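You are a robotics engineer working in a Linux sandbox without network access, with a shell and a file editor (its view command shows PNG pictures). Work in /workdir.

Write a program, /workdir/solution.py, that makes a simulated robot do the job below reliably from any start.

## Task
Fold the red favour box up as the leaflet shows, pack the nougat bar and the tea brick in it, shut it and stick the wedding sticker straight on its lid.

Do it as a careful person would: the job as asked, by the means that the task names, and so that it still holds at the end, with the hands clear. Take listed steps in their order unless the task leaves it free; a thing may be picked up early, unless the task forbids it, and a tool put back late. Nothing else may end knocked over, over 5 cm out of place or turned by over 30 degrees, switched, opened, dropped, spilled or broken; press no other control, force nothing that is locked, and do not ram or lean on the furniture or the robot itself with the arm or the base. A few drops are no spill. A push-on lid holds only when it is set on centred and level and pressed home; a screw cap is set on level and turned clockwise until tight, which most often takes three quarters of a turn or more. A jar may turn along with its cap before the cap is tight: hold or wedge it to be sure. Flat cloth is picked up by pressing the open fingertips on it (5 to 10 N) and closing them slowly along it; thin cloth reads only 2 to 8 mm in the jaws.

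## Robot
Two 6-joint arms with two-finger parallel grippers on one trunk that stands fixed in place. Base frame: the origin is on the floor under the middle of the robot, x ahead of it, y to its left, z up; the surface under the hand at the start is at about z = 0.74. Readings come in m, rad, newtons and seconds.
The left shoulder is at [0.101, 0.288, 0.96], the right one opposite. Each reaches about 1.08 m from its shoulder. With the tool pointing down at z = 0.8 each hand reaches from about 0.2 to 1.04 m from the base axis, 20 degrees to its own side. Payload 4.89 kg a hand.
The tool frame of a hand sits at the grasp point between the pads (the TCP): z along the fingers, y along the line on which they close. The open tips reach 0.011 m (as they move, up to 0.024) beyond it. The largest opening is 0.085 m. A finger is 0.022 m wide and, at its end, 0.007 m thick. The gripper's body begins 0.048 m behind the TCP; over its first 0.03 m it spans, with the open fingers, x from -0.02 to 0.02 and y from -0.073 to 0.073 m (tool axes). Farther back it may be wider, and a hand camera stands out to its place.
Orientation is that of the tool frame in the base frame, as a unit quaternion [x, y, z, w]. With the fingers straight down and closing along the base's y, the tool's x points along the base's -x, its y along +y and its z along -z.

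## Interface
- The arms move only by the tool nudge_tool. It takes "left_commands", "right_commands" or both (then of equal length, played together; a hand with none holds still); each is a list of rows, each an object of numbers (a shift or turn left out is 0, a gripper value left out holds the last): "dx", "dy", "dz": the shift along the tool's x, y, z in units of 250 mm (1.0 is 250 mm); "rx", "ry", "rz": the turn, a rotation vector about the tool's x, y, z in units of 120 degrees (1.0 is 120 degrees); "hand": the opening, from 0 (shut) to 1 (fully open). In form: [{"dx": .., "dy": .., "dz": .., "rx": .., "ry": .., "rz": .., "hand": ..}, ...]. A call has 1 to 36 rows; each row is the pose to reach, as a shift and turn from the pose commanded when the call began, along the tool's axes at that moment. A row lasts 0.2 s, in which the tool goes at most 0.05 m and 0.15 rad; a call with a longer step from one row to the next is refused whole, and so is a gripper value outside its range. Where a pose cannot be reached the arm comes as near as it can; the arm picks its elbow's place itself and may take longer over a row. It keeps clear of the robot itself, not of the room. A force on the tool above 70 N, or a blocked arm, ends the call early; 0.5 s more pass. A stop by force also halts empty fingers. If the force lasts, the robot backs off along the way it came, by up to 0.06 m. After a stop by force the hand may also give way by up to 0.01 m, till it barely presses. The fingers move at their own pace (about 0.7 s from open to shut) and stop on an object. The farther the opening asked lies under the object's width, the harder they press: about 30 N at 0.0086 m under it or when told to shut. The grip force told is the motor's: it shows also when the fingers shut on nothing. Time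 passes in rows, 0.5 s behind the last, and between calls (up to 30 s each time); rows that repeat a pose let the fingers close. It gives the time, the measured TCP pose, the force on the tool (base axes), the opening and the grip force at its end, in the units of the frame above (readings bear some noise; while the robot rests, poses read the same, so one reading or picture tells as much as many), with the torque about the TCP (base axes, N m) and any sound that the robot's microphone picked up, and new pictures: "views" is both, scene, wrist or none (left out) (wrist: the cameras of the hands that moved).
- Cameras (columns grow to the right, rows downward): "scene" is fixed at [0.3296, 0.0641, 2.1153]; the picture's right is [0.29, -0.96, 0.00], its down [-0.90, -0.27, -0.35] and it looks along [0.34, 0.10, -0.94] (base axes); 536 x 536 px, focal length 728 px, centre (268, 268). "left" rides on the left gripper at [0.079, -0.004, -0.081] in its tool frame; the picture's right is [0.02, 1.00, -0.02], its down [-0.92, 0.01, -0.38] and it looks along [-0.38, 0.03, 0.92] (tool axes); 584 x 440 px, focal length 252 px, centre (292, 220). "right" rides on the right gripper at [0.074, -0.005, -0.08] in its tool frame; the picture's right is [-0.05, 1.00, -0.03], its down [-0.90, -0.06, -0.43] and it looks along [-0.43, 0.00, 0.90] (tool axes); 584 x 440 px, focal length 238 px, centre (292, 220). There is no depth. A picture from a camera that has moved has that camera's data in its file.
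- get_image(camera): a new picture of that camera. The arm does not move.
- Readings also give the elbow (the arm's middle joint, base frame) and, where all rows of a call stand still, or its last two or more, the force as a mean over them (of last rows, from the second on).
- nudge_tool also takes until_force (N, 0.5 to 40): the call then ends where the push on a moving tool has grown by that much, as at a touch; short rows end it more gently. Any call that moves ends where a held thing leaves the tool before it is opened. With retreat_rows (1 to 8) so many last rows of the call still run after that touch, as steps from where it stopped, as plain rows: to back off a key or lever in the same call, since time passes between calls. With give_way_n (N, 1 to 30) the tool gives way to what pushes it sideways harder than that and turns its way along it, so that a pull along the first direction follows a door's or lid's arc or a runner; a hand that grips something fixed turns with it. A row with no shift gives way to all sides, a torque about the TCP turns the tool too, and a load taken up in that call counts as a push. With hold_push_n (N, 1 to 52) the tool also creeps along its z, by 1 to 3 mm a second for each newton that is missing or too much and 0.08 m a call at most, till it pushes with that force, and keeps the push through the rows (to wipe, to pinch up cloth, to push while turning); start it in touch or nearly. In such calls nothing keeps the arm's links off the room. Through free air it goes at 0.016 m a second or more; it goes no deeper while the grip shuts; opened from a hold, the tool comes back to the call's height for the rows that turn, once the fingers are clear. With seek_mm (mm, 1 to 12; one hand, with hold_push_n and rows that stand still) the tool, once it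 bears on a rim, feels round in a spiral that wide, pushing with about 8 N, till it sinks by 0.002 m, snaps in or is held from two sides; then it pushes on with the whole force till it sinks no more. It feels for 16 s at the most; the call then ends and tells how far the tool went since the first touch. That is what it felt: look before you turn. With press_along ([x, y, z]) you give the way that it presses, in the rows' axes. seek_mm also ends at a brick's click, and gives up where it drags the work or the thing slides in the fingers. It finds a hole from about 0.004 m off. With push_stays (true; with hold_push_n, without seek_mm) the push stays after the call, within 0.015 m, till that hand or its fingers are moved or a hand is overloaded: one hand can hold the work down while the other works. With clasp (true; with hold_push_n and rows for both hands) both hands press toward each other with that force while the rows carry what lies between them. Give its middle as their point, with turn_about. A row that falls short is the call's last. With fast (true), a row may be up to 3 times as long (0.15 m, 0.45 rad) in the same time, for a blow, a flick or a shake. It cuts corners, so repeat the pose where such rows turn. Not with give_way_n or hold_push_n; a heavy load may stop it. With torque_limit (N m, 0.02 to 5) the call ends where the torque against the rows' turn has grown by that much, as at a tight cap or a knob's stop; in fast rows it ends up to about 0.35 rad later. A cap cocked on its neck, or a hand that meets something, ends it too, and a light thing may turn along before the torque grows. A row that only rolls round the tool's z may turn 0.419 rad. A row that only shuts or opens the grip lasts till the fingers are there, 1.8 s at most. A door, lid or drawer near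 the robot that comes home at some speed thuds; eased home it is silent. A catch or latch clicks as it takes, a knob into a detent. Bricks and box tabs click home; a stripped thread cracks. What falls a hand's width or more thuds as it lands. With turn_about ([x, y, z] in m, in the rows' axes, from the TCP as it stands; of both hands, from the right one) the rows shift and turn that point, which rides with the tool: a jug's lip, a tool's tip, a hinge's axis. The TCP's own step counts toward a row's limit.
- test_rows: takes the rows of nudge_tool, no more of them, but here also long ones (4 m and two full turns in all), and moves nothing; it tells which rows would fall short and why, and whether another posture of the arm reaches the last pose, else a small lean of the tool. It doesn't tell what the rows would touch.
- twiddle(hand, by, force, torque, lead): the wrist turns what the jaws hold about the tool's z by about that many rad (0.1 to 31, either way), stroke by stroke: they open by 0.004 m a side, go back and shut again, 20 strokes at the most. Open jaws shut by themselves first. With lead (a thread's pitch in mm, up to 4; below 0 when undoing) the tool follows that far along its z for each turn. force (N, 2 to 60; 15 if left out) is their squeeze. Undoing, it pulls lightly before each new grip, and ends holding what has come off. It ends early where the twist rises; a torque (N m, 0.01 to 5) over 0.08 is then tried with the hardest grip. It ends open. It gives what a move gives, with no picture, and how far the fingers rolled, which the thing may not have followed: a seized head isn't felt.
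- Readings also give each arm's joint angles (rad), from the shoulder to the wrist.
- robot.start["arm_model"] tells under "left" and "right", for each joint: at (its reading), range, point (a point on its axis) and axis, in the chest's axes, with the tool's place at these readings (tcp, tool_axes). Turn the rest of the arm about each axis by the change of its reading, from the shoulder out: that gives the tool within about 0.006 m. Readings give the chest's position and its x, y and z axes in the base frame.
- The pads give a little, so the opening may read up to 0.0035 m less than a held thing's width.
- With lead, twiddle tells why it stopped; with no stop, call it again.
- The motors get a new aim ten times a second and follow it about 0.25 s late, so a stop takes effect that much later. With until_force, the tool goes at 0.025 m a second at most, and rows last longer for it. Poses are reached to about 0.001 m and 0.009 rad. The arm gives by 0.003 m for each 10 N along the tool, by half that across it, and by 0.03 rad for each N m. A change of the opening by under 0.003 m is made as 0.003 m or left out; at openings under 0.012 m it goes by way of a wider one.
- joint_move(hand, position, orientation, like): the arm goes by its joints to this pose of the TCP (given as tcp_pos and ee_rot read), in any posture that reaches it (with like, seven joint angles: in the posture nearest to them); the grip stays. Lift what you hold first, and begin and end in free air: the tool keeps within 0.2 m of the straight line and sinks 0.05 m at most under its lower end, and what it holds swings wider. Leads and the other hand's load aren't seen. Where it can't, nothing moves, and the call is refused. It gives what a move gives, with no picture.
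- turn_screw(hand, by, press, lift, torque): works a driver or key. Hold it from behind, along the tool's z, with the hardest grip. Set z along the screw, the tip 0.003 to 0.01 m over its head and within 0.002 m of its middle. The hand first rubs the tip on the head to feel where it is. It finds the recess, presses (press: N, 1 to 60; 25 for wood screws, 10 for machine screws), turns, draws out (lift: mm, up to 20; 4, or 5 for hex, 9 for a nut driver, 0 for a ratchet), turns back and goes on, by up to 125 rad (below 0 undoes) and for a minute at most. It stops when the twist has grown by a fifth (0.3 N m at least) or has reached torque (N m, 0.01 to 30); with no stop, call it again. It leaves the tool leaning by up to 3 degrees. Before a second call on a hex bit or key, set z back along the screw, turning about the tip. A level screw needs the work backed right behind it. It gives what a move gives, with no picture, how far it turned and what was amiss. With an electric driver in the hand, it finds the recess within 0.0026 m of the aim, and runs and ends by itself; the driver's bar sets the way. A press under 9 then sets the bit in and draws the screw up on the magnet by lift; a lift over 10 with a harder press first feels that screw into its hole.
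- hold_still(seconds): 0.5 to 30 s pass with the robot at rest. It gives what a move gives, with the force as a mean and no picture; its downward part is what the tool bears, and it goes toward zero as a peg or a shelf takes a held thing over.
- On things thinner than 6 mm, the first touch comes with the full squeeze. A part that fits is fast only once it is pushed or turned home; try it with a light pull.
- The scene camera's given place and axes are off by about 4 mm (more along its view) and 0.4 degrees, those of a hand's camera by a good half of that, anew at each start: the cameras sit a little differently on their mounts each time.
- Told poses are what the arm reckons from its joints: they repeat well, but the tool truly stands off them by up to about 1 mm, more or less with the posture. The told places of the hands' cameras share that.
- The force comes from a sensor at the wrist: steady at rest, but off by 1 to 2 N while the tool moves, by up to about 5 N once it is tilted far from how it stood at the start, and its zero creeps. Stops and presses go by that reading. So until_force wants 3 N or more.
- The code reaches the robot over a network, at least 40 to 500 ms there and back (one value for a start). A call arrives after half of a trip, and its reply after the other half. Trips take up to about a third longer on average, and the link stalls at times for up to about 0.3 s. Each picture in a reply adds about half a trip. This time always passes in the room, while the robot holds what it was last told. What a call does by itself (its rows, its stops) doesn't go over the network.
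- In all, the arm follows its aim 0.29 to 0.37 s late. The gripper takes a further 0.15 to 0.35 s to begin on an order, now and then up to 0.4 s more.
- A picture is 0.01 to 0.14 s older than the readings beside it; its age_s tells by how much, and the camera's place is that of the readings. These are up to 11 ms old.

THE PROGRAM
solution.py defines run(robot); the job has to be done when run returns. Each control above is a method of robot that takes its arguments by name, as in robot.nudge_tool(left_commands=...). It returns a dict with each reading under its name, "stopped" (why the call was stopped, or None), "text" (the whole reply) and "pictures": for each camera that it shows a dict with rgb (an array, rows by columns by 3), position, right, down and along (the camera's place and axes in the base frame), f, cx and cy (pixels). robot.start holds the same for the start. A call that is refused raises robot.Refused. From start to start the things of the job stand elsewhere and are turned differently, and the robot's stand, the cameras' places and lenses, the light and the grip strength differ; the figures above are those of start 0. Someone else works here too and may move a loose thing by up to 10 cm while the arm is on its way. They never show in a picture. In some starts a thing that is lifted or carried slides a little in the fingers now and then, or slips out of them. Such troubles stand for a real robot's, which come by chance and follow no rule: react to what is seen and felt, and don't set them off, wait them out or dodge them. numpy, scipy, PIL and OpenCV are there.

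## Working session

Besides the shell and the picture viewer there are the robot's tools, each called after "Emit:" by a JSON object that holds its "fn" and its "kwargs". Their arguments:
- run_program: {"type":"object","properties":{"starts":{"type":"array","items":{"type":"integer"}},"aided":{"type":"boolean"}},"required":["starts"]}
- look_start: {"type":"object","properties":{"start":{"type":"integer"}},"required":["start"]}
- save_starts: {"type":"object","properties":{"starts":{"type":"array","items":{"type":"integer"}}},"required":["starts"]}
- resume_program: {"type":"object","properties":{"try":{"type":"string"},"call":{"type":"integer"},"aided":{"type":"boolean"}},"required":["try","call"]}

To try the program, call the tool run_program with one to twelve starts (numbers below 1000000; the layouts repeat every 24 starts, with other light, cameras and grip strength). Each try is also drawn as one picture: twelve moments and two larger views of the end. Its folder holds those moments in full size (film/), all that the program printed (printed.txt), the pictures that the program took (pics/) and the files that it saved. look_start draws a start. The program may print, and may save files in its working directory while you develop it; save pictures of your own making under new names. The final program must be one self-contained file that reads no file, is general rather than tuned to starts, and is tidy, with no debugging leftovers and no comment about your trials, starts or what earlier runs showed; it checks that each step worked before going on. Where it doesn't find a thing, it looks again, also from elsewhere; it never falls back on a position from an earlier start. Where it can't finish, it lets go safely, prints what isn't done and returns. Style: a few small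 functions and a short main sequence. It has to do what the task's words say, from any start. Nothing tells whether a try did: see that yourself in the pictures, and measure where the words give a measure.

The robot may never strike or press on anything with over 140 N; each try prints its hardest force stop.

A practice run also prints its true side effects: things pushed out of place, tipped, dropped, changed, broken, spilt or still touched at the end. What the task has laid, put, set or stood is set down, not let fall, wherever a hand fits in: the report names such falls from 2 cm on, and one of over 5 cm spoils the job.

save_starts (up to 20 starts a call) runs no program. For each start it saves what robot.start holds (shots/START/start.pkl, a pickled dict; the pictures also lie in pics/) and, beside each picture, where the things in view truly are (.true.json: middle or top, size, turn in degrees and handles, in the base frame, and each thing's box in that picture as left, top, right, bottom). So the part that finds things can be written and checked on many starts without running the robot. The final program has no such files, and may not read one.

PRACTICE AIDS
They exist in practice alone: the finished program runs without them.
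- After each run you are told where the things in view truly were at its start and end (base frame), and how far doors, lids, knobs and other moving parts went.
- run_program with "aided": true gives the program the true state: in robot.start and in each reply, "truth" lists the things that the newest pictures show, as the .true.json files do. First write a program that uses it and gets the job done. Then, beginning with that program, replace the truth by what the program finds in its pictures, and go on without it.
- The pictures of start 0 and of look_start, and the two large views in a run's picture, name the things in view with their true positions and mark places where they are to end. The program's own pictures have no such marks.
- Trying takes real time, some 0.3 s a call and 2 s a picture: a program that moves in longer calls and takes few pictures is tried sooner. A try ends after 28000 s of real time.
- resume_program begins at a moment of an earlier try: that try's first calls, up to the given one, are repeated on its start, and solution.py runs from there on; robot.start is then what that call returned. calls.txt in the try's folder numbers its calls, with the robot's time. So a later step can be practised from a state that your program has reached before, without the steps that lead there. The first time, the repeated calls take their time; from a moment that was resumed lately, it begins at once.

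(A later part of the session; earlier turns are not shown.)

Emit:
{"fn": "run_program", "kwargs": {"starts": [78,80,84,85,86,87,88,89,90,91], "aided": true}}

```text
start 78: the program ran to its end; ended at 575 s after 253 calls; force stops 0; side effects: fav box right side is still touched; fav box right inner is still touched; fav box left inner is still touched; picture: runs/068_start78/film.png
truly, at the start (base frame, m): red favour box middle [0.763, -0.092, 0.749], turned -117.0 degrees; nougat bar middle [1.002, 0.125, 0.757], turned -27.0 degrees; red favour box inside top [0.767, -0.094, 0.75], turned -117.0 degrees; tea brick middle [0.995, 0.01, 0.757], turned -23.0 degrees; wedding sticker middle [0.943, -0.456, 0.822], turned -104.0 degrees; red favour box left front ear middle [0.74, 0.055, 0.749], turned to -0.0 degrees (shut 90.0, open 0.0); red favour box left inner wall middle [0.856, 0.088, 0.749], turned to 0.0 degrees (shut 90.0, open 0.0); red favour box left wall top middle [0.84, 0.057, 0.749], turned to 0.0 degrees (shut 90.0, open 0.0); red favour box left outer wall middle [0.824, 0.025, 0.749], turned to -0.0 degrees (shut 90.0, open 0.0); red favour box front wall middle [0.684, -0.051, 0.749], turned to 0.0 degrees (shut 90.0, open 0.0); red favour box right inner wall middle [0.67, -0.271, 0.749], turned to 0.0 degrees (shut 90.0, open 0.0); red favour box right wall top middle [0.686, -0.24, 0.749], turned to 0.0 degrees (shut 90.0, open 0.0); red favour box right front ear middle [0.63, -0.158, 0.749], turned to -0.0 degrees (shut 90.0, open 0.0); red favour box right outer wall middle [0.703, -0.208, 0.749], turned to -0.0 degrees (shut 90.0, open 0.0); red favour box left back ear middle [0.897, -0.026, 0.749], turned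 to 0.0 degrees (shut 90.0, open 0.0); red favour box right back ear middle [0.786, -0.239, 0.749], turned to 0.0 degrees (shut 90.0, open 0.0)
truly, at the end (base frame, m): red favour box middle [0.743, -0.136, 0.76], turned -91.0 degrees; nougat bar middle [1.002, 0.125, 0.757], turned -27.0 degrees; red favour box inside top [0.747, -0.136, 0.762], turned -91.0 degrees; tea brick middle [0.995, 0.01, 0.757], turned -23.0 degrees; wedding sticker middle [0.943, -0.456, 0.822], turned -104.0 degrees; red favour box left inner wall middle [0.748, 0.066, 0.749], turned to 0.6 degrees (shut 90.0, open 0.0); red favour box left wall top middle [0.747, 0.031, 0.749], turned to 1.0 degrees (shut 90.0, open 0.0); red favour box right wall top middle [0.74, -0.232, 0.838], turned to 42.3 degrees (shut 90.0, open 0.0); red favour box right inner wall middle [0.741, -0.201, 0.825], turned to 76.1 degrees (shut 90.0, open 0.0); red favour box right front ear middle [0.704, -0.227, 0.804], turned to 88.3 degrees (shut 90.0, open 0.0); red favour box right outer wall middle [0.74, -0.234, 0.803], turned to 84.2 degrees (shut 90.0, open 0.0); red favour box left outer wall middle [0.746, -0.005, 0.75], turned to 4.0 degrees (shut 90.0, open 0.0); red favour box right lid wing middle [0.794, -0.224, 0.892], turned to 60.2 degrees (shut 90.0, open 0.0); red favour box left front ear middle [0.708, -0.032, 0.785], turned to 78.0 degrees (shut 90.0, open 0.0); red favour box front wall middle [0.681, -0.131, 0.792], turned to 81.7 degrees (shut 90.0, open 0.0); red favour box left back ear middle [0.782, -0.038, 0.785], turned to 86.6 degrees (shut 90.0, open 0.0)
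truly, parts that move: red favour box left front ear turns from 90 (shut) to 0 (open) degrees: -0 at the start, -20.8 to 138.3 on the way, 78 at the end; red favour box left inner wall turns from 90 (shut) to 0 (open) degrees: 0 at the start, 0 to 0.6 on the way, 0.6 at the end; red favour box left wall top turns from 90 (shut) to 0 (open) degrees: 0 at the start, -0.3 to 1 on the way, 1 at the end; red favour box left outer wall turns from 90 (shut) to 0 (open) degrees: -0 at the start, -0.7 to 4 on the way, 4 at the end; red favour box front wall turns from 90 (shut) to 0 (open) degrees: 0 at the start, -18.4 to 145.6 on the way, 81.7 at the end; red favour box right inner wall turns from 90 (shut) to 0 (open) degrees: 0 at the start, 0 to 122.6 on the way, 76.1 at the end; red favour box right wall top turns from 90 (shut) to 0 (open) degrees: 0 at the start, -2.9 to 75 on the way, 42.3 at the end; red favour box right front ear turns from 90 (shut) to 0 (open) degrees: -0 at the start, -20.8 to 137.2 on the way, 88.3 at the end

start 80: the program ran to its end; ended at 481 s after 184 calls; force stops 0; side effects: fav box is still touched; fav box left inner is still touched; picture: runs/068_start80/film.png
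truly, at the start (base frame, m): red favour box middle [0.718, 0.135, 0.746], turned -86.0 degrees; nougat bar middle [0.739, 0.453, 0.754], turned 14.0 degrees; red favour box inside top [0.722, 0.135, 0.747], turned -86.0 degrees; tea brick middle [0.821, 0.351, 0.754], turned -33.0 degrees; wedding sticker middle [0.871, -0.253, 0.818], turned -87.0 degrees; red favour box right front ear middle [0.641, 0.018, 0.746], turned to -0.0 degrees (shut 90.0, open 0.0); red favour box right inner wall middle [0.733, -0.061, 0.746], turned to 0.0 degrees (shut 90.0, open 0.0); red favour box left inner wall middle [0.704, 0.33, 0.746], turned to 0.0 degrees (shut 90.0, open 0.0); red favour box right wall top middle [0.73, -0.025, 0.746], turned to 0.0 degrees (shut 90.0, open 0.0); red favour box left wall top middle [0.706, 0.294, 0.746], turned to 0.0 degrees (shut 90.0, open 0.0); red favour box right outer wall middle [0.728, 0.012, 0.746], turned to -0.0 degrees (shut 90.0, open 0.0); red favour box left outer wall middle [0.709, 0.257, 0.746], turned to -0.0 degrees (shut 90.0, open 0.0); red favour box left front ear middle [0.624, 0.238, 0.746], turned to -0.0 degrees (shut 90.0, open 0.0); red favour box front wall middle [0.631, 0.128, 0.746], turned to 0.0 degrees (shut 90.0, open 0.0); red favour box left back ear middle [0.796, 0.251, 0.746], turned to 0.0 degrees (shut 90.0, open 0.0); red favour box right back ear middle [0.813, 0.031, 0.746], turned to 0.0 degrees (shut 90.0, open 0.0)
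truly, at the end (base frame, m): red favour box middle [0.692, 0.112, 0.746], turned -83.0 degrees; nougat bar middle [0.739, 0.453, 0.754], turned 14.0 degrees; red favour box inside top [0.696, 0.113, 0.747], turned -83.0 degrees; tea brick middle [0.821, 0.351, 0.754], turned -33.0 degrees; wedding sticker middle [0.871, -0.253, 0.818], turned -87.0 degrees; red favour box left inner wall middle [0.673, 0.266, 0.78], turned to 91.2 degrees (shut 90.0, open 0.0); red favour box front wall middle [0.636, 0.106, 0.779], turned to 87.1 degrees (shut 90.0, open 0.0); red favour box left wall top middle [0.672, 0.271, 0.748], turned to 12.9 degrees (shut 90.0, open 0.0); red favour box right front ear middle [0.67, 0.014, 0.779], turned to 67.8 degrees (shut 90.0, open 0.0); red favour box left outer wall middle [0.677, 0.235, 0.746], turned to 0.9 degrees (shut 90.0, open 0.0); red favour box back wall middle [0.752, 0.12, 0.779], turned to 79.4 degrees (shut 90.0, open 0.0); red favour box left front ear middle [0.649, 0.198, 0.779], turned to 79.4 degrees (shut 90.0, open 0.0); red favour box right back ear middle [0.738, 0.031, 0.782], turned to 88.9 degrees (shut 90.0, open 0.0); red favour box left back ear middle [0.717, 0.203, 0.782], turned to 87.5 degrees (shut 90.0, open 0.0); red favour box left lid wing middle [0.739, 0.214, 0.867], turned to 45.2 degrees (shut 90.0, open 0.0); red favour box right outer wall middle [0.707, -0.01, 0.746], turned to 0.7 degrees (shut 90.0, open 0.0)
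truly, parts that move: red favour box right front ear turns from 90 (shut) to 0 (open) degrees: -0 at the start, -27.1 to 140.2 on the way, 67.8 at the end; red favour box right inner wall turns from 90 (shut) to 0 (open) degrees: 0 at the start, 0 to 0.5 on the way, 0.3 at the end; red favour box left inner wall turns from 90 (shut) to 0 (open) degrees: 0 at the start, -1.4 to 91.2 on the way, 91.2 at the end; red favour box right wall top turns from 90 (shut) to 0 (open) degrees: 0 at the start, -0.5 to 0.4 on the way, 0.4 at the end; red favour box left wall top turns from 90 (shut) to 0 (open) degrees: 0 at the start, -0.4 to 19.8 on the way, 12.9 at the end; red favour box right outer wall turns from 90 (shut) to 0 (open) degrees: -0 at the start, -0.4 to 2.5 on the way, 0.7 at the end; red favour box left outer wall turns from 90 (shut) to 0 (open) degrees: -0 at the start, -9.3 to 14.3 on the way, 0.9 at the end; red favour box left front ear turns from 90 (shut) to 0 (open) degrees: -0 at the start, -27.1 to 140.4 on the way, 79.4 at the end

start 84: the program ran to its end; ended at 1048 s after 500 calls; force stops 0; side effects: none; picture: runs/068_start84/film.png
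truly, at the start (base frame, m): red favour box middle [0.751, 0.062, 0.747], turned -63.0 degrees; nougat bar middle [0.936, 0.443, 0.755], turned -94.0 degrees; red favour box inside top [0.755, 0.064, 0.748], turned -63.0 degrees; tea brick middle [0.71, 0.421, 0.755], turned 32.0 degrees; wedding sticker middle [0.942, -0.15, 0.82], turned -97.0 degrees; red favour box right front ear middle [0.729, -0.084, 0.747], turned to -0.0 degrees (shut 90.0, open 0.0); red favour box left inner wall middle [0.661, 0.237, 0.747], turned to 0.0 degrees (shut 90.0, open 0.0); red favour box front wall middle [0.673, 0.022, 0.747], turned to 0.0 degrees (shut 90.0, open 0.0); red favour box right wall top middle [0.826, -0.082, 0.747], turned to 0.0 degrees (shut 90.0, open 0.0); red favour box right outer wall middle [0.81, -0.052, 0.747], turned to -0.0 degrees (shut 90.0, open 0.0); red favour box right inner wall middle [0.842, -0.112, 0.747], turned to 0.0 degrees (shut 90.0, open 0.0); red favour box left wall top middle [0.676, 0.207, 0.747], turned to 0.0 degrees (shut 90.0, open 0.0); red favour box left outer wall middle [0.692, 0.176, 0.747], turned to -0.0 degrees (shut 90.0, open 0.0); red favour box left front ear middle [0.619, 0.128, 0.747], turned to -0.0 degrees (shut 90.0, open 0.0); red favour box left back ear middle [0.774, 0.208, 0.747], turned to 0.0 degrees (shut 90.0, open 0.0); red favour box right back ear middle [0.884, -0.004, 0.747], turned to 0.0 degrees (shut 90.0, open 0.0)
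truly, at the end (base frame, m): wedding sticker middle [0.719, 0.043, 0.808], turned -89.0 degrees; red favour box left wall top middle [0.714, 0.158, 0.809], turned to 90.1 degrees (shut 90.0, open 0.0); red favour box left outer wall middle [0.714, 0.162, 0.778], turned to 89.6 degrees (shut 90.0, open 0.0); red favour box left lid wing middle [0.716, 0.15, 0.784], turned to 89.8 degrees (shut 90.0, open 0.0)
truly, parts that move: red favour box right front ear turns from 90 (shut) to 0 (open) degrees: -0 at the start, -27.4 to 140.1 on the way, 89.5 at the end; red favour box left inner wall turns from 90 (shut) to 0 (open) degrees: 0 at the start, 0 to 111.1 on the way, 89.2 at the end; red favour box front wall turns from 90 (shut) to 0 (open) degrees: 0 at the start, -18.4 to 147.8 on the way, 89.4 at the end; red favour box right wall top turns from 90 (shut) to 0 (open) degrees: 0 at the start, -3.1 to 96.8 on the way, 91.8 at the end; red favour box right outer wall turns from 90 (shut) to 0 (open) degrees: -0 at the start, -3 to 90.4 on the way, 89.6 at the end; red favour box right inner wall turns from 90 (shut) to 0 (open) degrees: 0 at the start, 0 to 106.2 on the way, 87.5 at the end; red favour box left wall top turns from 90 (shut) to 0 (open) degrees: 0 at the start, -3.1 to 92 on the way, 90.1 at the end; red favour box left outer wall turns from 90 (shut) to 0 (open) degrees: -0 at the start, -0.2 to 91.8 on the way, 89.6 at the end

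start 85: the program ran to its end; ended at 1215 s after 509 calls; force stops 0; side effects: none; picture: runs/068_start85/film.png
truly, at the start (base frame, m): red favour box middle [0.739, 0.126, 0.737], turned -67.0 degrees; nougat bar middle [0.833, 0.411, 0.746], turned 89.0 degrees; red favour box inside top [0.743, 0.127, 0.739], turned -67.0 degrees; tea brick middle [0.762, 0.571, 0.746], turned 61.0 degrees; wedding sticker middle [0.975, -0.108, 0.81], turned -62.0 degrees; red favour box right front ear middle [0.709, -0.02, 0.737], turned to -0.0 degrees (shut 90.0, open 0.0); red favour box front wall middle [0.66, 0.091, 0.737], turned to 0.0 degrees (shut 90.0, open 0.0); red favour box right outer wall middle [0.792, 0.002, 0.737], turned to -0.0 degrees (shut 90.0, open 0.0); red favour box right wall top middle [0.807, -0.03, 0.737], turned to 0.0 degrees (shut 90.0, open 0.0); red favour box right inner wall middle [0.821, -0.063, 0.737], turned to 0.0 degrees (shut 90.0, open 0.0); red favour box left inner wall middle [0.658, 0.314, 0.737], turned to 0.0 degrees (shut 90.0, open 0.0); red favour box left front ear middle [0.613, 0.204, 0.737], turned to -0.0 degrees (shut 90.0, open 0.0); red favour box left wall top middle [0.672, 0.282, 0.737], turned to 0.0 degrees (shut 90.0, open 0.0); red favour box right back ear middle [0.866, 0.047, 0.737], turned to 0.0 degrees (shut 90.0, open 0.0); red favour box left outer wall middle [0.686, 0.249, 0.737], turned to -0.0 degrees (shut 90.0, open 0.0); red favour box back wall middle [0.819, 0.16, 0.737], turned to -0.0 degrees (shut 90.0, open 0.0)
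truly, at the end (base frame, m): wedding sticker middle [0.681, 0.099, 0.802], turned -80.0 degrees; red favour box left wall top middle [0.659, 0.216, 0.803], turned to 87.8 degrees (shut 90.0, open 0.0); red favour box left outer wall middle [0.658, 0.219, 0.77], turned to 89.6 degrees (shut 90.0, open 0.0); red favour box left inner wall middle [0.66, 0.212, 0.771], turned to 91.6 degrees (shut 90.0, open 0.0); red favour box front wall middle [0.623, 0.11, 0.77], turned to 89.3 degrees (shut 90.0, open 0.0); red favour box tuck flap middle [0.626, 0.11, 0.769], turned to 88.1 degrees (shut 90.0, open 0.0); red favour box lid middle [0.677, 0.119, 0.8], turned to 91.5 degrees (shut 90.0, open 0.0)
truly, parts that move: red favour box right front ear turns from 90 (shut) to 0 (open) degrees: -0 at the start, -27 to 137.4 on the way, 89.5 at the end; red favour box front wall turns from 90 (shut) to 0 (open) degrees: 0 at the start, -19.1 to 147.6 on the way, 89.3 at the end; red favour box right outer wall turns from 90 (shut) to 0 (open) degrees: -0 at the start, -0.8 to 90.4 on the way, 89.6 at the end; red favour box right wall top turns from 90 (shut) to 0 (open) degrees: 0 at the start, -3.1 to 95.9 on the way, 92.1 at the end; red favour box right inner wall turns from 90 (shut) to 0 (open) degrees: 0 at the start, 0 to 99.9 on the way, 87.3 at the end; red favour box left inner wall turns from 90 (shut) to 0 (open) degrees: 0 at the start, 0 to 111.2 on the way, 91.6 at the end; red favour box left front ear turns from 90 (shut) to 0 (open) degrees: -0 at the start, -27 to 137.4 on the way, 89.5 at the end; red favour box left wall top turns from 90 (shut) to 0 (open) degrees: 0 at the start, -3.1 to 90.1 on the way, 87.8 at the end

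start 86: the program ran to its end; ended at 1037 s after 506 calls; force stops 0; side effects: none; picture: runs/068_start86/film.png
truly, at the start (base frame, m): red favour box middle [0.761, -0.074, 0.75], turned -77.0 degrees; nougat bar middle [0.958, 0.214, 0.758], turned -152.0 degrees; red favour box inside top [0.765, -0.073, 0.751], turned -77.0 degrees; tea brick middle [0.8, 0.322, 0.758], turned -13.0 degrees; wedding sticker middle [0.886, -0.313, 0.823], turned -90.0 degrees; red favour box left inner wall middle [0.719, 0.111, 0.75], turned to 0.0 degrees (shut 90.0, open 0.0); red favour box right front ear middle [0.706, -0.203, 0.75], turned to -0.0 degrees (shut 90.0, open 0.0); red favour box left wall top middle [0.726, 0.079, 0.75], turned to 0.0 degrees (shut 90.0, open 0.0); red favour box front wall middle [0.679, -0.093, 0.75], turned to 0.0 degrees (shut 90.0, open 0.0); red favour box left outer wall middle [0.733, 0.046, 0.75], turned to -0.0 degrees (shut 90.0, open 0.0); red favour box right outer wall middle [0.788, -0.194, 0.75], turned to -0.0 degrees (shut 90.0, open 0.0); red favour box right wall top middle [0.795, -0.227, 0.75], turned to 0.0 degrees (shut 90.0, open 0.0); red favour box right inner wall middle [0.803, -0.259, 0.75], turned to 0.0 degrees (shut 90.0, open 0.0); red favour box left back ear middle [0.816, 0.054, 0.75], turned to 0.0 degrees (shut 90.0, open 0.0); red favour box left front ear middle [0.655, 0.018, 0.75], turned to -0.0 degrees (shut 90.0, open 0.0); red favour box left lid wing middle [0.899, 0.064, 0.75], turned to 0.0 degrees (shut 90.0, open 0.0)
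truly, at the end (base frame, m): wedding sticker middle [0.693, -0.089, 0.809], turned -98.0 degrees; red favour box right wall top middle [0.681, -0.158, 0.81], turned to 92.0 degrees (shut 90.0, open 0.0); red favour box right outer wall middle [0.681, -0.161, 0.78], turned to 89.5 degrees (shut 90.0, open 0.0); red favour box right inner wall middle [0.682, -0.154, 0.78], turned to 87.3 degrees (shut 90.0, open 0.0); red favour box right lid wing middle [0.684, -0.15, 0.786], turned to 90.8 degrees (shut 90.0, open 0.0)
truly, parts that move: red favour box left inner wall turns from 90 (shut) to 0 (open) degrees: 0 at the start, 0 to 111.5 on the way, 89.7 at the end; red favour box right front ear turns from 90 (shut) to 0 (open) degrees: -0 at the start, -27.7 to 139.9 on the way, 89.5 at the end; red favour box left wall top turns from 90 (shut) to 0 (open) degrees: 0 at the start, -3 to 92.9 on the way, 89.6 at the end; red favour box front wall turns from 90 (shut) to 0 (open) degrees: 0 at the start, -18.6 to 148 on the way, 89.4 at the end; red favour box left outer wall turns from 90 (shut) to 0 (open) degrees: -0 at the start, -0.6 to 92.1 on the way, 89.5 at the end; red favour box right outer wall turns from 90 (shut) to 0 (open) degrees: -0 at the start, -0.9 to 90.4 on the way, 89.5 at the end; red favour box right wall top turns from 90 (shut) to 0 (open) degrees: 0 at the start, -3.1 to 94.3 on the way, 92 at the end; red favour box right inner wall turns from 90 (shut) to 0 (open) degrees: 0 at the start, 0 to 101.6 on the way, 87.3 at the end

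start 87: the program ran to its end; ended at 1266 s after 567 calls; force stops 0; side effects: none; picture: runs/068_start87/film.png
truly, at the start (base frame, m): red favour box middle [0.763, 0.123, 0.736], turned -84.0 degrees; nougat bar middle [0.833, 0.36, 0.744], turned 98.0 degrees; red favour box inside top [0.768, 0.124, 0.737], turned -84.0 degrees; tea brick middle [0.702, 0.414, 0.744], turned -162.0 degrees; wedding sticker middle [0.985, -0.273, 0.809], turned -71.0 degrees; red favour box left inner wall middle [0.742, 0.32, 0.736], turned to 0.0 degrees (shut 90.0, open 0.0); red favour box left wall top middle [0.745, 0.286, 0.736], turned to 0.0 degrees (shut 90.0, open 0.0); red favour box left front ear middle [0.663, 0.233, 0.736], turned to -0.0 degrees (shut 90.0, open 0.0); red favour box left outer wall middle [0.749, 0.252, 0.736], turned to -0.0 degrees (shut 90.0, open 0.0); red favour box right front ear middle [0.689, -0.006, 0.736], turned to -0.0 degrees (shut 90.0, open 0.0); red favour box left back ear middle [0.838, 0.252, 0.736], turned to 0.0 degrees (shut 90.0, open 0.0); red favour box right inner wall middle [0.785, -0.074, 0.736], turned to 0.0 degrees (shut 90.0, open 0.0); red favour box right wall top middle [0.781, -0.04, 0.736], turned to 0.0 degrees (shut 90.0, open 0.0); red favour box front wall middle [0.675, 0.113, 0.736], turned to 0.0 degrees (shut 90.0, open 0.0); red favour box right outer wall middle [0.778, -0.006, 0.736], turned to -0.0 degrees (shut 90.0, open 0.0); red favour box left lid wing middle [0.928, 0.252, 0.736], turned to 0.0 degrees (shut 90.0, open 0.0)
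truly, at the end (base frame, m): red favour box middle [0.695, 0.126, 0.736], turned -94.0 degrees; wedding sticker middle [0.694, 0.106, 0.797], turned -95.0 degrees; red favour box left wall top middle [0.702, 0.22, 0.798], turned to 88.1 degrees (shut 90.0, open 0.0); red favour box left inner wall middle [0.702, 0.216, 0.768], turned to 91.3 degrees (shut 90.0, open 0.0); red favour box front wall middle [0.636, 0.13, 0.767], turned to 89.4 degrees (shut 90.0, open 0.0); red favour box tuck flap middle [0.639, 0.13, 0.766], turned to 88.1 degrees (shut 90.0, open 0.0); red favour box lid middle [0.696, 0.126, 0.796], turned to 91.5 degrees (shut 90.0, open 0.0)
truly, parts that move: red favour box left inner wall turns from 90 (shut) to 0 (open) degrees: 0 at the start, 0 to 111 on the way, 91.3 at the end; red favour box left wall top turns from 90 (shut) to 0 (open) degrees: 0 at the start, -3.1 to 90.8 on the way, 88.1 at the end; red favour box left front ear turns from 90 (shut) to 0 (open) degrees: -0 at the start, -25.8 to 139.6 on the way, 89.5 at the end; red favour box left outer wall turns from 90 (shut) to 0 (open) degrees: -0 at the start, -0 to 92.1 on the way, 89.6 at the end; red favour box right front ear turns from 90 (shut) to 0 (open) degrees: -0 at the start, -25.8 to 140.2 on the way, 89.5 at the end; red favour box left back ear turns from 90 (shut) to 0 (open) degrees: 0 at the start, -27.9 to 162.6 on the way, 89.5 at the end; red favour box right inner wall turns from 90 (shut) to 0 (open) degrees: 0 at the start, 0 to 101.7 on the way, 88 at the end; red favour box right wall top turns from 90 (shut) to 0 (open) degrees: 0 at the start, -3 to 94.2 on the way, 91.3 at the end

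start 88: the program ran to its end; ended at 1220 s after 510 calls; force stops 0; side effects: none; picture: runs/068_start88/film.png
truly, at the start (base frame, m): red favour box middle [0.708, 0.178, 0.747], turned -89.0 degrees; nougat bar middle [0.696, 0.559, 0.755], turned -104.0 degrees; red favour box inside top [0.712, 0.178, 0.748], turned -89.0 degrees; tea brick middle [0.838, 0.502, 0.755], turned 172.0 degrees; wedding sticker middle [0.844, -0.12, 0.82], turned -81.0 degrees; red favour box left inner wall middle [0.705, 0.367, 0.747], turned to 0.0 degrees (shut 90.0, open 0.0); red favour box left wall top middle [0.706, 0.335, 0.747], turned to 0.0 degrees (shut 90.0, open 0.0); red favour box left front ear middle [0.624, 0.293, 0.747], turned to -0.0 degrees (shut 90.0, open 0.0); red favour box left outer wall middle [0.706, 0.303, 0.747], turned to -0.0 degrees (shut 90.0, open 0.0); red favour box right front ear middle [0.627, 0.061, 0.747], turned to -0.0 degrees (shut 90.0, open 0.0); red favour box right inner wall middle [0.711, -0.011, 0.747], turned to 0.0 degrees (shut 90.0, open 0.0); red favour box right wall top middle [0.71, 0.021, 0.747], turned to 0.0 degrees (shut 90.0, open 0.0); red favour box left back ear middle [0.789, 0.295, 0.747], turned to 0.0 degrees (shut 90.0, open 0.0); red favour box right outer wall middle [0.71, 0.053, 0.747], turned to -0.0 degrees (shut 90.0, open 0.0); red favour box front wall middle [0.625, 0.177, 0.747], turned to 0.0 degrees (shut 90.0, open 0.0); red favour box left lid wing middle [0.872, 0.286, 0.747], turned to 0.0 degrees (shut 90.0, open 0.0)
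truly, at the end (base frame, m): wedding sticker middle [0.682, 0.204, 0.805], turned -91.0 degrees; red favour box left wall top middle [0.679, 0.316, 0.805], turned to 90.6 degrees (shut 90.0, open 0.0); red favour box front wall middle [0.625, 0.223, 0.776], turned to 89.4 degrees (shut 90.0, open 0.0); red favour box tuck flap middle [0.628, 0.223, 0.775], turned to 88.1 degrees (shut 90.0, open 0.0); red favour box left inner wall middle [0.679, 0.312, 0.776], turned to 88.7 degrees (shut 90.0, open 0.0); red favour box lid middle [0.681, 0.223, 0.803], turned to 91.5 degrees (shut 90.0, open 0.0); red favour box right wall top middle [0.681, 0.131, 0.805], turned to 92.2 degrees (shut 90.0, open 0.0); red favour box back wall middle [0.734, 0.224, 0.776], turned to 91.0 degrees (shut 90.0, open 0.0); red favour box right lid wing middle [0.682, 0.14, 0.782], turned to 91.9 degrees (shut 90.0, open 0.0); red favour box right inner wall middle [0.681, 0.135, 0.776], turned to 87.1 degrees (shut 90.0, open 0.0); red favour box right outer wall middle [0.681, 0.128, 0.776], turned to 89.5 degrees (shut 90.0, open 0.0)
truly, parts that move: red favour box left inner wall turns from 90 (shut) to 0 (open) degrees: 0 at the start, 0 to 111 on the way, 88.7 at the end; red favour box left wall top turns from 90 (shut) to 0 (open) degrees: 0 at the start, -2.9 to 92.9 on the way, 90.6 at the end; red favour box left front ear turns from 90 (shut) to 0 (open) degrees: -0 at the start, -22.8 to 137.1 on the way, 89.5 at the end; red favour box left outer wall turns from 90 (shut) to 0 (open) degrees: -0 at the start, -0 to 92.5 on the way, 89.5 at the end; red favour box right front ear turns from 90 (shut) to 0 (open) degrees: -0 at the start, -22.8 to 137.8 on the way, 89.5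 at the end; red favour box right inner wall turns from 90 (shut) to 0 (open) degrees: 0 at the start, 0 to 109.4 on the way, 87.1 at the end; red favour box right wall top turns from 90 (shut) to 0 (open) degrees: 0 at the start, -3 to 98.3 on the way, 92.2 at the end; red favour box left back ear turns from 90 (shut) to 0 (open) degrees: 0 at the start, -27.8 to 152.2 on the way, 89.5 at the end

start 89: the program ran to its end; ended at 1090 s after 509 calls; force stops 0; side effects: none; picture: runs/068_start89/film.png
truly, at the start (base frame, m): red favour box middle [0.728, -0.194, 0.739], turned -129.0 degrees; nougat bar middle [0.772, 0.152, 0.747], turned 23.0 degrees; red favour box inside top [0.731, -0.197, 0.74], turned -129.0 degrees; tea brick middle [0.963, 0.083, 0.747], turned -24.0 degrees; wedding sticker middle [0.858, -0.497, 0.812], turned -101.0 degrees; red favour box right back ear middle [0.724, -0.346, 0.739], turned to 0.0 degrees (shut 90.0, open 0.0); red favour box right wall top middle [0.62, -0.329, 0.739], turned to 0.0 degrees (shut 90.0, open 0.0); red favour box right outer wall middle [0.644, -0.299, 0.739], turned to -0.0 degrees (shut 90.0, open 0.0); red favour box right inner wall middle [0.597, -0.358, 0.739], turned to 0.0 degrees (shut 90.0, open 0.0); red favour box right lid wing middle [0.801, -0.399, 0.739], turned to 0.0 degrees (shut 90.0, open 0.0); red favour box back wall middle [0.801, -0.252, 0.739], turned to -0.0 degrees (shut 90.0, open 0.0); red favour box right front ear middle [0.58, -0.232, 0.739], turned to -0.0 degrees (shut 90.0, open 0.0); red favour box lid middle [0.872, -0.31, 0.739], turned to -0.0 degrees (shut 90.0, open 0.0); label feeder middle [0.902, -0.506, 0.775], turned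 -101.0 degrees; red favour box front wall middle [0.655, -0.136, 0.739], turned to 0.0 degrees (shut 90.0, open 0.0); red favour box tuck flap middle [0.941, -0.365, 0.739], turned to -0.0 degrees (shut 90.0, open 0.0)
truly, at the end (base frame, m): wedding sticker middle [0.691, -0.195, 0.808], turned -100.0 degrees; red favour box right wall top middle [0.677, -0.27, 0.809], turned to 86.4 degrees (shut 90.0, open 0.0); red favour box right outer wall middle [0.676, -0.273, 0.774], turned to 89.6 degrees (shut 90.0, open 0.0); red favour box right inner wall middle [0.677, -0.266, 0.775], turned to 93.0 degrees (shut 90.0, open 0.0); red favour box right lid wing middle [0.679, -0.262, 0.78], turned to 90.3 degrees (shut 90.0, open 0.0); red favour box front wall middle [0.634, -0.166, 0.773], turned to 89.4 degrees (shut 90.0, open 0.0); red favour box tuck flap middle [0.637, -0.166, 0.772], turned to 88.1 degrees (shut 90.0, open 0.0); red favour box lid middle [0.693, -0.175, 0.806], turned to 91.5 degrees (shut 90.0, open 0.0)
truly, parts that move: red favour box right back ear turns from 90 (shut) to 0 (open) degrees: 0 at the start, -31.7 to 161.1 on the way, 89.5 at the end; red favour box right wall top turns from 90 (shut) to 0 (open) degrees: 0 at the start, -3.1 to 88.9 on the way, 86.4 at the end; red favour box right outer wall turns from 90 (shut) to 0 (open) degrees: -0 at the start, -0 to 90.4 on the way, 89.6 at the end; red favour box right inner wall turns from 90 (shut) to 0 (open) degrees: 0 at the start, 0 to 112.1 on the way, 93 at the end; red favour box right lid wing turns from 90 (shut) to 0 (open) degrees: 0 at the start, 0 to 154.6 on the way, 90.3 at the end; red favour box back wall turns from 90 (shut) to 0 (open) degrees: -0 at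 the start, -0 to 149 on the way, 90.8 at the end; red favour box right front ear turns from 90 (shut) to 0 (open) degrees: -0 at the start, -27.8 to 139.3 on the way, 89.5 at the end; red favour box lid turns from 90 (shut) to 0 (open) degrees: -0 at the start, -64.8 to 91.5 on the way, 91.5 at the end

start 90: the program ran to its end; ended at 998 s after 494 calls; force stops 0; side effects: none; picture: runs/068_start90/film.png
truly, at the start (base frame, m): red favour box middle [0.739, 0.118, 0.742], turned -98.0 degrees; nougat bar middle [0.9, 0.279, 0.75], turned -34.0 degrees; red favour box inside top [0.744, 0.118, 0.743], turned -98.0 degrees; tea brick middle [1.047, 0.232, 0.75], turned 124.0 degrees; wedding sticker middle [0.794, -0.247, 0.815], turned -132.0 degrees; red favour box left inner wall middle [0.763, 0.302, 0.742], turned to 0.0 degrees (shut 90.0, open 0.0); red favour box left front ear middle [0.67, 0.243, 0.742], turned to -0.0 degrees (shut 90.0, open 0.0); red favour box left wall top middle [0.759, 0.27, 0.742], turned to 0.0 degrees (shut 90.0, open 0.0); red favour box left outer wall middle [0.755, 0.239, 0.742], turned to -0.0 degrees (shut 90.0, open 0.0); red favour box left back ear middle [0.838, 0.221, 0.742], turned to 0.0 degrees (shut 90.0, open 0.0); red favour box front wall middle [0.654, 0.129, 0.742], turned to -0.0 degrees (shut 90.0, open 0.0); red favour box right inner wall middle [0.715, -0.065, 0.742], turned to 0.0 degrees (shut 90.0, open 0.0); red favour box right wall top middle [0.719, -0.034, 0.742], turned to 0.0 degrees (shut 90.0, open 0.0); red favour box right front ear middle [0.64, 0.016, 0.742], turned to -0.0 degrees (shut 90.0, open 0.0); red favour box back wall middle [0.825, 0.107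, 0.742], turned to -0.0 degrees (shut 90.0, open 0.0); label feeder middle [0.827, -0.278, 0.778], turned -132.0 degrees
truly, at the end (base frame, m): wedding sticker middle [0.74, 0.088, 0.799], turned -98.0 degrees; red favour box left wall top middle [0.753, 0.197, 0.799], turned to 89.4 degrees (shut 90.0, open 0.0); red favour box front wall middle [0.686, 0.115, 0.77], turned to 89.4 degrees (shut 90.0, open 0.0)
truly, parts that move: red favour box left inner wall turns from 90 (shut) to 0 (open) degrees: 0 at the start, 0 to 113.6 on the way, 89.9 at the end; red favour box left front ear turns from 90 (shut) to 0 (open) degrees: -0 at the start, -23.8 to 140.2 on the way, 89.5 at the end; red favour box left wall top turns from 90 (shut) to 0 (open) degrees: 0 at the start, -2.9 to 91.9 on the way, 89.4 at the end; red favour box left outer wall turns from 90 (shut) to 0 (open) degrees: -0 at the start, -0 to 92.5 on the way, 89.5 at the end; red favour box left back ear turns from 90 (shut) to 0 (open) degrees: 0 at the start, -27.3 to 153.9 on the way, 89.8 at the end; red favour box front wall turns from 90 (shut) to 0 (open) degrees: -0 at the start, -19.3 to 146.6 on the way, 89.4 at the end; red favour box right inner wall turns from 90 (shut) to 0 (open) degrees: 0 at the start, 0 to 128.5 on the way, 88.4 at the end; red favour box right wall top turns from 90 (shut) to 0 (open) degrees: 0 at the start, -2.8 to 94.1 on the way, 90.9 at the end

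start 91: the program ran to its end; ended at 1099 s after 500 calls; force stops 0; side effects: none; picture: runs/068_start91/film.png
truly, at the start (base frame, m): red favour box middle [0.718, 0.087, 0.746], turned -74.0 degrees; nougat bar middle [0.732, 0.422, 0.755], turned 15.0 degrees; red favour box inside top [0.722, 0.088, 0.748], turned -74.0 degrees; tea brick middle [0.908, 0.407, 0.755], turned -100.0 degrees; wedding sticker middle [0.952, -0.075, 0.819], turned -76.0 degrees; red favour box left front ear middle [0.604, 0.183, 0.746], turned to -0.0 degrees (shut 90.0, open 0.0); red favour box left inner wall middle [0.664, 0.276, 0.746], turned to 0.0 degrees (shut 90.0, open 0.0); red favour box left wall top middle [0.673, 0.245, 0.746], turned to 0.0 degrees (shut 90.0, open 0.0); red favour box left outer wall middle [0.682, 0.214, 0.746], turned to -0.0 degrees (shut 90.0, open 0.0); red favour box right front ear middle [0.671, -0.053, 0.746], turned to -0.0 degrees (shut 90.0, open 0.0); red favour box front wall middle [0.637, 0.065, 0.746], turned to -0.0 degrees (shut 90.0, open 0.0); red favour box left back ear middle [0.764, 0.228, 0.746], turned to 0.0 degrees (shut 90.0, open 0.0); red favour box right outer wall middle [0.753, -0.039, 0.746], turned to -0.0 degrees (shut 90.0, open 0.0); red favour box right wall top middle [0.762, -0.07, 0.746], turned to 0.0 degrees (shut 90.0, open 0.0); red favour box right inner wall middle [0.771, -0.101, 0.746], turned to 0.0 degrees (shut 90.0, open 0.0); red favour box right back ear middle [0.831, -0.008, 0.746], turned to 0.0 degrees (shut 90.0, open 0.0)
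truly, at the end (base frame, m): red favour box middle [0.714, 0.121, 0.746], turned -88.0 degrees; wedding sticker middle [0.716, 0.1, 0.804], turned -88.0 degrees; red favour box left wall top middle [0.71, 0.219, 0.805], turned to 89.4 degrees (shut 90.0, open 0.0); red favour box left outer wall middle [0.71, 0.223, 0.776], turned to 89.5 degrees (shut 90.0, open 0.0); red favour box left inner wall middle [0.71, 0.216, 0.776], turned to 89.9 degrees (shut 90.0, open 0.0); red favour box front wall middle [0.659, 0.118, 0.775], turned to 89.4 degrees (shut 90.0, open 0.0); red favour box tuck flap middle [0.662, 0.118, 0.774], turned to 88.1 degrees (shut 90.0, open 0.0)
truly, parts that move: red favour box left front ear turns from 90 (shut) to 0 (open) degrees: -0 at the start, -24.8 to 137.6 on the way, 89.5 at the end; red favour box left inner wall turns from 90 (shut) to 0 (open) degrees: 0 at the start, 0 to 110.9 on the way, 89.9 at the end; red favour box left wall top turns from 90 (shut) to 0 (open) degrees: 0 at the start, -3.1 to 91.7 on the way, 89.4 at the end; red favour box left outer wall turns from 90 (shut) to 0 (open) degrees: -0 at the start, -0 to 91.6 on the way, 89.5 at the end; red favour box right front ear turns from 90 (shut) to 0 (open) degrees: -0 at the start, -24.8 to 140.4 on the way, 89.5 at the end; red favour box front wall turns from 90 (shut) to 0 (open) degrees: -0 at the start, -18.4 to 147.1 on the way, 89.4 at the end; red favour box left back ear turns from 90 (shut) to 0 (open) degrees: 0 at the start, -27.8 to 152.9 on the way, 89.5 at the end; red favour box right outer wall turns from 90 (shut) to 0 (open) degrees: -0 at the start, -0.9 to 90.4 on the way, 89.5 at the end
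```

```bash
cd /workdir; cat runs/068_start78/log.txt; echo; cat runs/068_start80/log.txt; python3 brief.py 068 | tail -8
```

```text
survey err [ 0.   0.5 -0.4] -0.0 LWH [197.3 113.6  65.1] [0.3 0.6 0.3]
#31 draw_to_edge mv -19,-7/1  
#42 draw_to_edge mv -6,-3/0  
#49 take_front_wall F=44(44)  
#60 slide_blank F=89(89)  
#85 raise_back_wall B=51  
#96 overfold_wall B=83(82) | Lbe=-12 Rbe=-12
#108 overfold_wall F=86(86) | Lfe=-8 Rfe=-8
#112 fold_ears Rfe=-7(-8)  
#119 is_folded Rfe=77(78)  
#122 fold_ears Rbe=-14(-12)  
#130 is_folded Rbe=85(86) | Rw=54
#142 fold_ears Lfe=-8(-8)  
#149 is_folded Lfe=78(78)  
#152 fold_ears Lbe=-15(-12)  
#160 is_folded mv -2,-5/0 Lbe=86(87) | Lw=55
#174 fold_side | F=79
#192 raise_outer_wall Ri=36(38)  
#207 fold_side Ro=41(41) Ri=33(35)  
 #213 pressed -5,-87,69 f-9,0,35 g0 Rbe=118 Rfe=120 Ro=97 Rt=65 Rw=60
 #222 shut 36.7/22 31,-88,31 f-9,11,16 g37 box 11,-5,0/2/0 B=69 Rbe=89 Rfe=89 Ri=111 Ro=89 Rt=38
 #229 shut 34.8/20 30,-94,32 f-5,11,7 g35 box 12,-9,0/2/0 
 #236 shut 34.1/19 32,-94,31 f-2,1,8 g34 box 13,-9,0/2/0 
 #243 shut 28.8/18 31,-94,30 f-1,-1,7 g29 box 13,-7,0/2/0 B=75
 #250 shut 12.1/19 31,-98,32 f1,-7,2 g12 box 11,-5,2/2/1 Ri=122 Rt=53
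EXC Trouble('the tabs of a side wall do not click home') ['fold_box:1264', 'fold_side:1200', 'press_tabs_home:1183', 'check:24']

survey err [ 0.5 -0.8 -0.9] 0.2 LWH [179.9 108.8  67.4] [0.9 0.8 0.2]
#32 draw_to_edge mv -23,-4/0  
#39 take_front_wall F=45(44)  
#50 slide_blank F=89(89)  
#75 raise_back_wall B=52  
#86 overfold_wall B=83(83) | Lbe=-13 Rbe=-13
#98 overfold_wall F=88(88) | Lfe=-12 Rfe=-12
#102 fold_ears Lfe=-12(-12)  
#109 is_folded Lfe=79(80)  
#112 fold_ears Lbe=-14(-13)  
#120 is_folded mv 6,-27/7 err 12.7,-11.6/4.2!! tilt3/z5 Lbe=84(88) | Lo=-9 Lw=45
#133 fold_ears mv -12,10/-4 tilt3/z5 Rfe=-11(-11) | Rw=-17
#140 is_folded tilt1/z3 Rfe=77(80)  
#143 fold_ears tilt1/z3 Rbe=-10(-9)  
#151 is_folded tilt1/z3 Rbe=88(89) | Rfe=68
#165 fold_side | Lo=-0
#183 raise_outer_wall Li=60(64) | Lo=13 Lt=13
EXC Trouble('the card is not between the fingers') ['fold_box:1264', 'fold_side:1191', 'raise_outer_wall:1127', 'pinch:857', 'check:24']
068_start84  [194 115  61; #31 edge mv -41,20/-1; #44 edge mv -6,4/-0; F=44; F=89; B=52; #98 tilt1/z2 B=82; F=88; Lfe=78; Lbe=88; Rfe=79; Rbe=86; Li=42; Lo=45 Li=31; #225 shut 9.7/21 box 5,-0,2/-1/1; kk; Lo=89 Li=87 Lt=92; B=88; Ri=38; Ro=41 Ri=35; #289 shut 9.7/30; kk; Ro=90 Ri=86 Rt=93; Rw=88; Lw=86; lid=-33 tuck=60; lid=-35; down z17; in -1,-1; in 36,-1; down z25; in 35,-1 -11,1; lid=-35 tuck=61; closed lid=91; #435 mv 3,5/1 lid=94; pinched -8/0; aloft 5,-20,131/-0/39; lid=92; #498 stuck 2,-21/-0.7 (2,-21/-1/2); DONE 1669
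068_start85  [203.  108  65. ; #31 edge mv -49,17/-1; #42 edge mv -10,2/-0; F=44; #60 tilt1/z1 F=89; B=53; B=82; F=88; Lfe=78; Lbe=89; Rfe=77; Rbe=87; F=81; Li=36; Lo=43 Li=31; #223 shut 9.3/24; kk; Lo=90 Li=90 Lt=90; F=88; Ri=35; Ro=41 Ri=33; kk; #288 shut 9.6/33; Ro=89 Ri=86 Rt=93; Rw=94; Lw=91; lid=-33 tuck=61; B=90 lid=-35; down z14; in -0,-2; in 30,-3; #385 pick_bar:1365 stopped: stopped in row 4 (left hand): the held thing left the tool; the commanded pose is now the measured one; down z26; in 30,-3 -14,2; lid=-33 tuck=62; closed lid=91; lid=89; pinched 19/0; aloft 3,-20,135/-0/39; lid=93; #507 stuck 1,-22/-0.4 (1,-22/-0/3); DONE 1884
068_start86  [186 107  60; #31 edge mv -55,23/-2; #42 edge mv -16,5/-1; F=44; F=89; B=54; B=85; F=87; Lfe=77; Lbe=88; Rfe=79; Rbe=87; Li=37; Lo=43 Li=33; #222 shut 9.6/18; kk; Lo=89 Li=86 Lt=93; Ri=37; Ro=41 Ri=35; #286 shut 9.6/22; kk; Ro=88 Ri=86 Rt=93; Rw=94; #325 Lw=83(90)!!; lid=-32 tuck=61 B=90; tuck=62; down z10; in 0,-1; in 28,-1; down z27; in 29,-0 -16,2; lid=-34 tuck=61; closed lid=91; lid=89; pinched 8/0; aloft 5,-20,128/0/39; #503 err 2.1,1.4/-0.2 lid=101(92)!!; #504 stuck 1,-21/0.2 (-0,-21/1/3); DONE 1637
068_start87  [195 116  62. ; #31 edge mv -44,2/-1; #42 edge mv -13,-1/-0; F=44; F=88; B=52; #96 tilt1/z2 B=81; F=88; Lfe=79; #130 mv -6,-0/2 Lbe=94; #150 Rfe=93(79)!!; Rbe=87; Li=38; Lo=43 Li=32; #224 shut 9.7/26; kk; Lo=88 Li=89 Lt=90; B=88; Ri=36; Ro=40 Ri=36; #289 shut 9.7/26; kk; Ro=89 Ri=86 Rt=93; Rw=91; Lw=88; lid=-36 tuck=62; #351 bars nou err [252.7 -11.7  10.7] 2.0; #376 carried box -22,1,1/2/0; #378 over box -22,1,1/2/0; down z29; in -1,-3; in 22,-2; in 24,-2; in 25,-2; in 27,-2; in 29,-3; in 31,-3; #457 carried box -3,8,1/-8/0; #459 over box -3,8,1/-8/0; down z32; in 30,-2 -21,-2; #474 mv -3,8/-8 lid=-37 tuck=61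; closed lid=91; lid=89; pinched 24/0; aloft 2,-19,131/-1/39; lid=88; #565 stuck -0,-22/-1.0 (-0,-21/-1/2); DONE 1988
068_start88  [191 109  58; #32 edge mv -25,-5/-0; #44 edge mv -8,-2/0; F=44; F=89; B=54; B=84; F=86; Lfe=76; Lbe=88; Rfe=78; Rbe=88; F=79; Li=37; Lo=43 Li=31; #225 shut 9.7/23; kk; Lo=89 Li=87 Lt=92; F=88; Ri=38; Ro=41 Ri=34; #289 shut 9.7/31; kk; Ro=90 Ri=86 Rt=93; Rw=95; Lw=89 B=90; lid=-35 tuck=62; lid=-35 tuck=62; down z11; in 2,0; in 25,-1; in 33,1; down z26; in 33,1 -14,-1; lid=-36 tuck=63; closed lid=91; lid=88; pinched 8/0; aloft 5,-20,127/-1/39; lid=92; #508 stuck 3,-20/-1.4 (2,-21/-2/3); DONE 1871
068_start89  [198 116  69; #31 edge mv -28,-20/1; #42 edge mv -12,-8/0; F=45; #61 tilt1/z1 F=89; B=50; #97 tilt1/z2 B=81; F=88; Rfe=78; #131 mv -6,-0/-2 Rbe=93; Lfe=77; Lbe=88; Ri=43; Ro=42 Ri=35; #224 shut 9.7/19; kk; Ro=89 Ri=91 Rt=88; B=88; Li=36; Lo=41 Li=33; #289 shut 9.7/26; kk; Lo=90 Li=86 Lt=93; #307 Lw=107(90)!!; Rw=85; lid=-34 tuck=61; lid=-36; down z11; in -1,-5; in 37,-2; down z25; in 37,-2 -10,-0; lid=-35 tuck=62; closed lid=91; lid=94; pinched -2/0; aloft 5,-20,139/-1/39; lid=92; #507 stuck 2,-22/-0.9 (2,-21/-1/2); DONE 1777
068_start90  [185 114  57; F=43; F=89; B=53; #84 tilt1/z1 B=83; F=86; Lfe=78; Lbe=88; Rfe=78; Rbe=87; Li=36; Lo=42 Li=32; #210 shut 9.3/20; kk; Lo=89 Li=88 Lt=91; Ri=36 B=88; Ro=42 Ri=33; #274 shut 9.6/21; kk; Ro=90 Ri=86 Rt=93; Rw=87; Lw=90; lid=-35 tuck=61; lid=-36; down z10; in -1,-1; in 32,-0; down z25; in 32,-0 -11,-0; lid=-37 tuck=62; closed lid=91; lid=90; pinched -35/0; aloft 5,-20,126/-1/39; lid=91; #492 stuck 1,-21/-1.4 (-0,-21/-1/2); DONE 1616
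068_start91  [203 110  58; #33 edge mv -7,0/-0; F=44; F=89; B=53; B=83; F=87; Lfe=76; Lbe=88; Rfe=78; Rbe=87; F=81; Li=37; Lo=42 Li=33; #214 shut 9.7/25; kk; Lo=89 Li=88 Lt=91; F=88; Ri=36; Ro=41 Ri=34; #278 shut 9.2/34; kk; Ro=89 B=90 Ri=86 Rt=93; Rw=89; Lw=91; lid=-35 tuck=61; lid=-34 tuck=62; down z10; in -0,0; in 28,-1; in 32,-0; down z26; in 32,-0 -14,1; lid=-37 tuck=62; closed lid=91; lid=90; pinched 12/0; aloft 4,-21,128/-0/39; lid=90; #498 stuck 1,-22/-0.6 (1,-23/-1/3); DONE 1758
```

```bash
cd /workdir; for s in 78 80 85 89 87; do echo $s; grep sweep_back runs/068_start$s/trace.txt; done; grep -h -E "is_folded.*[LR]be=.*\|.*w=|fold_ears.*[LR]be=.*\|.*w=" runs/0[56]*/log.txt -H | cut -c1-140 | tail -40; cat hist.py side.py | head -60
```

```text
78
#123 sweep_back_ear:1074 r:97,-121,14.6 f1,-1,0 g0.0 
#124 sweep_back_ear:1075 r:28,-66,11.4 f-1,-2,1 g0.0 
#125 sweep_back_ear:1075 r:28,-66,11.4 f-1,-1,1 g0.0 
#126 sweep_back_ear:1076 r:1,-137,49.6 f1,0,-0 g0.0 
#153 sweep_back_ear:1074 l:102,121,14.1 f1,-0,0 g0.0 
#154 sweep_back_ear:1075 l:29,64,11.7 f-0,2,2 g0.0 
#155 sweep_back_ear:1075 l:29,64,11.7 f-0,2,2 g0.0 
#156 sweep_back_ear:1076 l:1,139,48.9 f1,-0,0 g0.0 
80
#113 sweep_back_ear:1074 l:94,113,15.4 f0,0,0 g0.0 
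#114 sweep_back_ear:1075 l:26,59,11.6 f-1,3,3 g0.0 
#115 sweep_back_ear:1075 l:26,59,11.6 f-1,4,3 g0.0 
#116 sweep_back_ear:1076 l:1,129,49.5 f0,-0,0 g0.0 
#144 sweep_back_ear:1074 r:98,-111,14.8 f-1,-1,-1 g0.0 
#145 sweep_back_ear:1075 r:27,-56,11.8 f-1,-0,0 g0.0 
#146 sweep_back_ear:1075 r:27,-56,11.8 f-1,-0,0 g0.0 
#147 sweep_back_ear:1076 r:0,-130,49.6 f-1,-2,-1 g0.0 
85
#123 sweep_back_ear:1074 l:94,124,14.8 f1,-0,-0 g0.0 
#124 sweep_back_ear:1075 l:26,68,11.1 f1,-0,0 g0.0 
#125 sweep_back_ear:1075 l:26,68,11.1 f0,-0,0 g0.0 
#126 sweep_back_ear:1076 l:-1,141,49.4 f1,-0,-1 g0.0 
#154 sweep_back_ear:1074 r:95,-124,14.0 f1,0,-1 g0.0 
#155 sweep_back_ear:1075 r:26,-68,11.4 f-0,-0,-0 g0.0 
#156 sweep_back_ear:1075 r:26,-68,11.4 f-1,0,0 g0.0 
#157 sweep_back_ear:1076 r:0,-141,50.3 f0,0,-1 g0.0 
89
#124 sweep_back_ear:1074 r:102,-122,14.0 f0,-1,1 g0.0 
#125 sweep_back_ear:1075 r:30,-65,11.9 f-0,0,0 g0.0 
#126 sweep_back_ear:1075 r:30,-65,11.9 f-0,-0,0 g0.0 
#127 sweep_back_ear:1076 r:1,-140,49.8 f1,-1,1 g0.0 
#155 sweep_back_ear:1074 l:104,121,15.7 f1,-1,0 g0.0 
#156 sweep_back_ear:1075 l:31,66,11.2 f0,-1,0 g0.0 
#157 sweep_back_ear:1075 l:31,66,11.2 f0,-1,0 g0.0 
#158 sweep_back_ear:1076 l:-0,139,49.3 f2,-2,0 g0.0 
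87
#123 sweep_back_ear:1074 l:100,120,14.5 f-2,3,-1 g0.0 
#124 sweep_back_ear:1075 l:31,64,11.2 f-2,1,-2 g0.0 
#125 sweep_back_ear:1075 l:31,64,11.2 f-2,0,-3 g0.0 
#126 sweep_back_ear:1076 l:-1,138,49.5 f-2,2,-2 g0.0 
#154 sweep_back_ear:1074 r:101,-121,14.6 f3,1,0 g0.0 
#155 sweep_back_ear:1075 r:30,-64,11.7 f0,2,0 g0.0 
#156 sweep_back_ear:1075 r:30,-64,11.7 f1,2,0 g0.0 
#157 sweep_back_ear:1076 r:-0,-138,50.2 f3,2,-0 g0.0 
runs/068_start78/log.txt:#130 is_folded Rbe=85(86) | Rw=54
runs/068_start78/log.txt:#160 is_folded mv -2,-5/0 Lbe=86(87) | Lw=55
runs/068_start80/log.txt:#120 is_folded mv 6,-27/7 err 12.7,-11.6/4.2!! tilt3/z5 Lbe=84(88) | Lo=-9 Lw=45
import pickle,glob,sys,os
keys={'front wall':'F','back wall':'B'}
for d in sys.argv[1:]:
    out=[];last=None
    for f in sorted(glob.glob(f'runs/{d}/*.pkl')):
        p=pickle.load(open(f,'rb')); T=p['T']; n=int(os.path.basename(f)[:4])
        if n<80 or n>240: continue
        s='/'.join('%.0f'%T[k]['now'] if k in T else '-' for k in keys)
        if s!=last: out.append(f'{n}:{s}')
        last=s
    print(d,' '.join(out))
import pickle,glob,sys,numpy as np
for d in sys.argv[1:]:
    print(d); n=0
    for f in sorted(glob.glob(f'runs/{d}/*rep.pkl')):
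        p=pickle.load(open(f,'rb')); tag=p['args'][0]
        if tag=='pressed': n+=1
        if n>1 or tag=='held': break
        s=p['pics'][-1]['camera']; T=p['allT']; g=lambda k:('%.0f'%T[k]['now']+('' if k in p['T'] else '?')) if k in T else '-'
        b=p['after']['box']
        print(' ',tag,'F',g('front wall'),'B',g('back wall'),'ears',g(s+' front ear'),g(s+' back ear'),'oti',g(s+' outer wall'),g(s+' wall top'),g(s+' inner wall'), '%.0f %.0f %.0f'%(b['L'],b['W'],b['H']) if tag=='pressed' else '')
```

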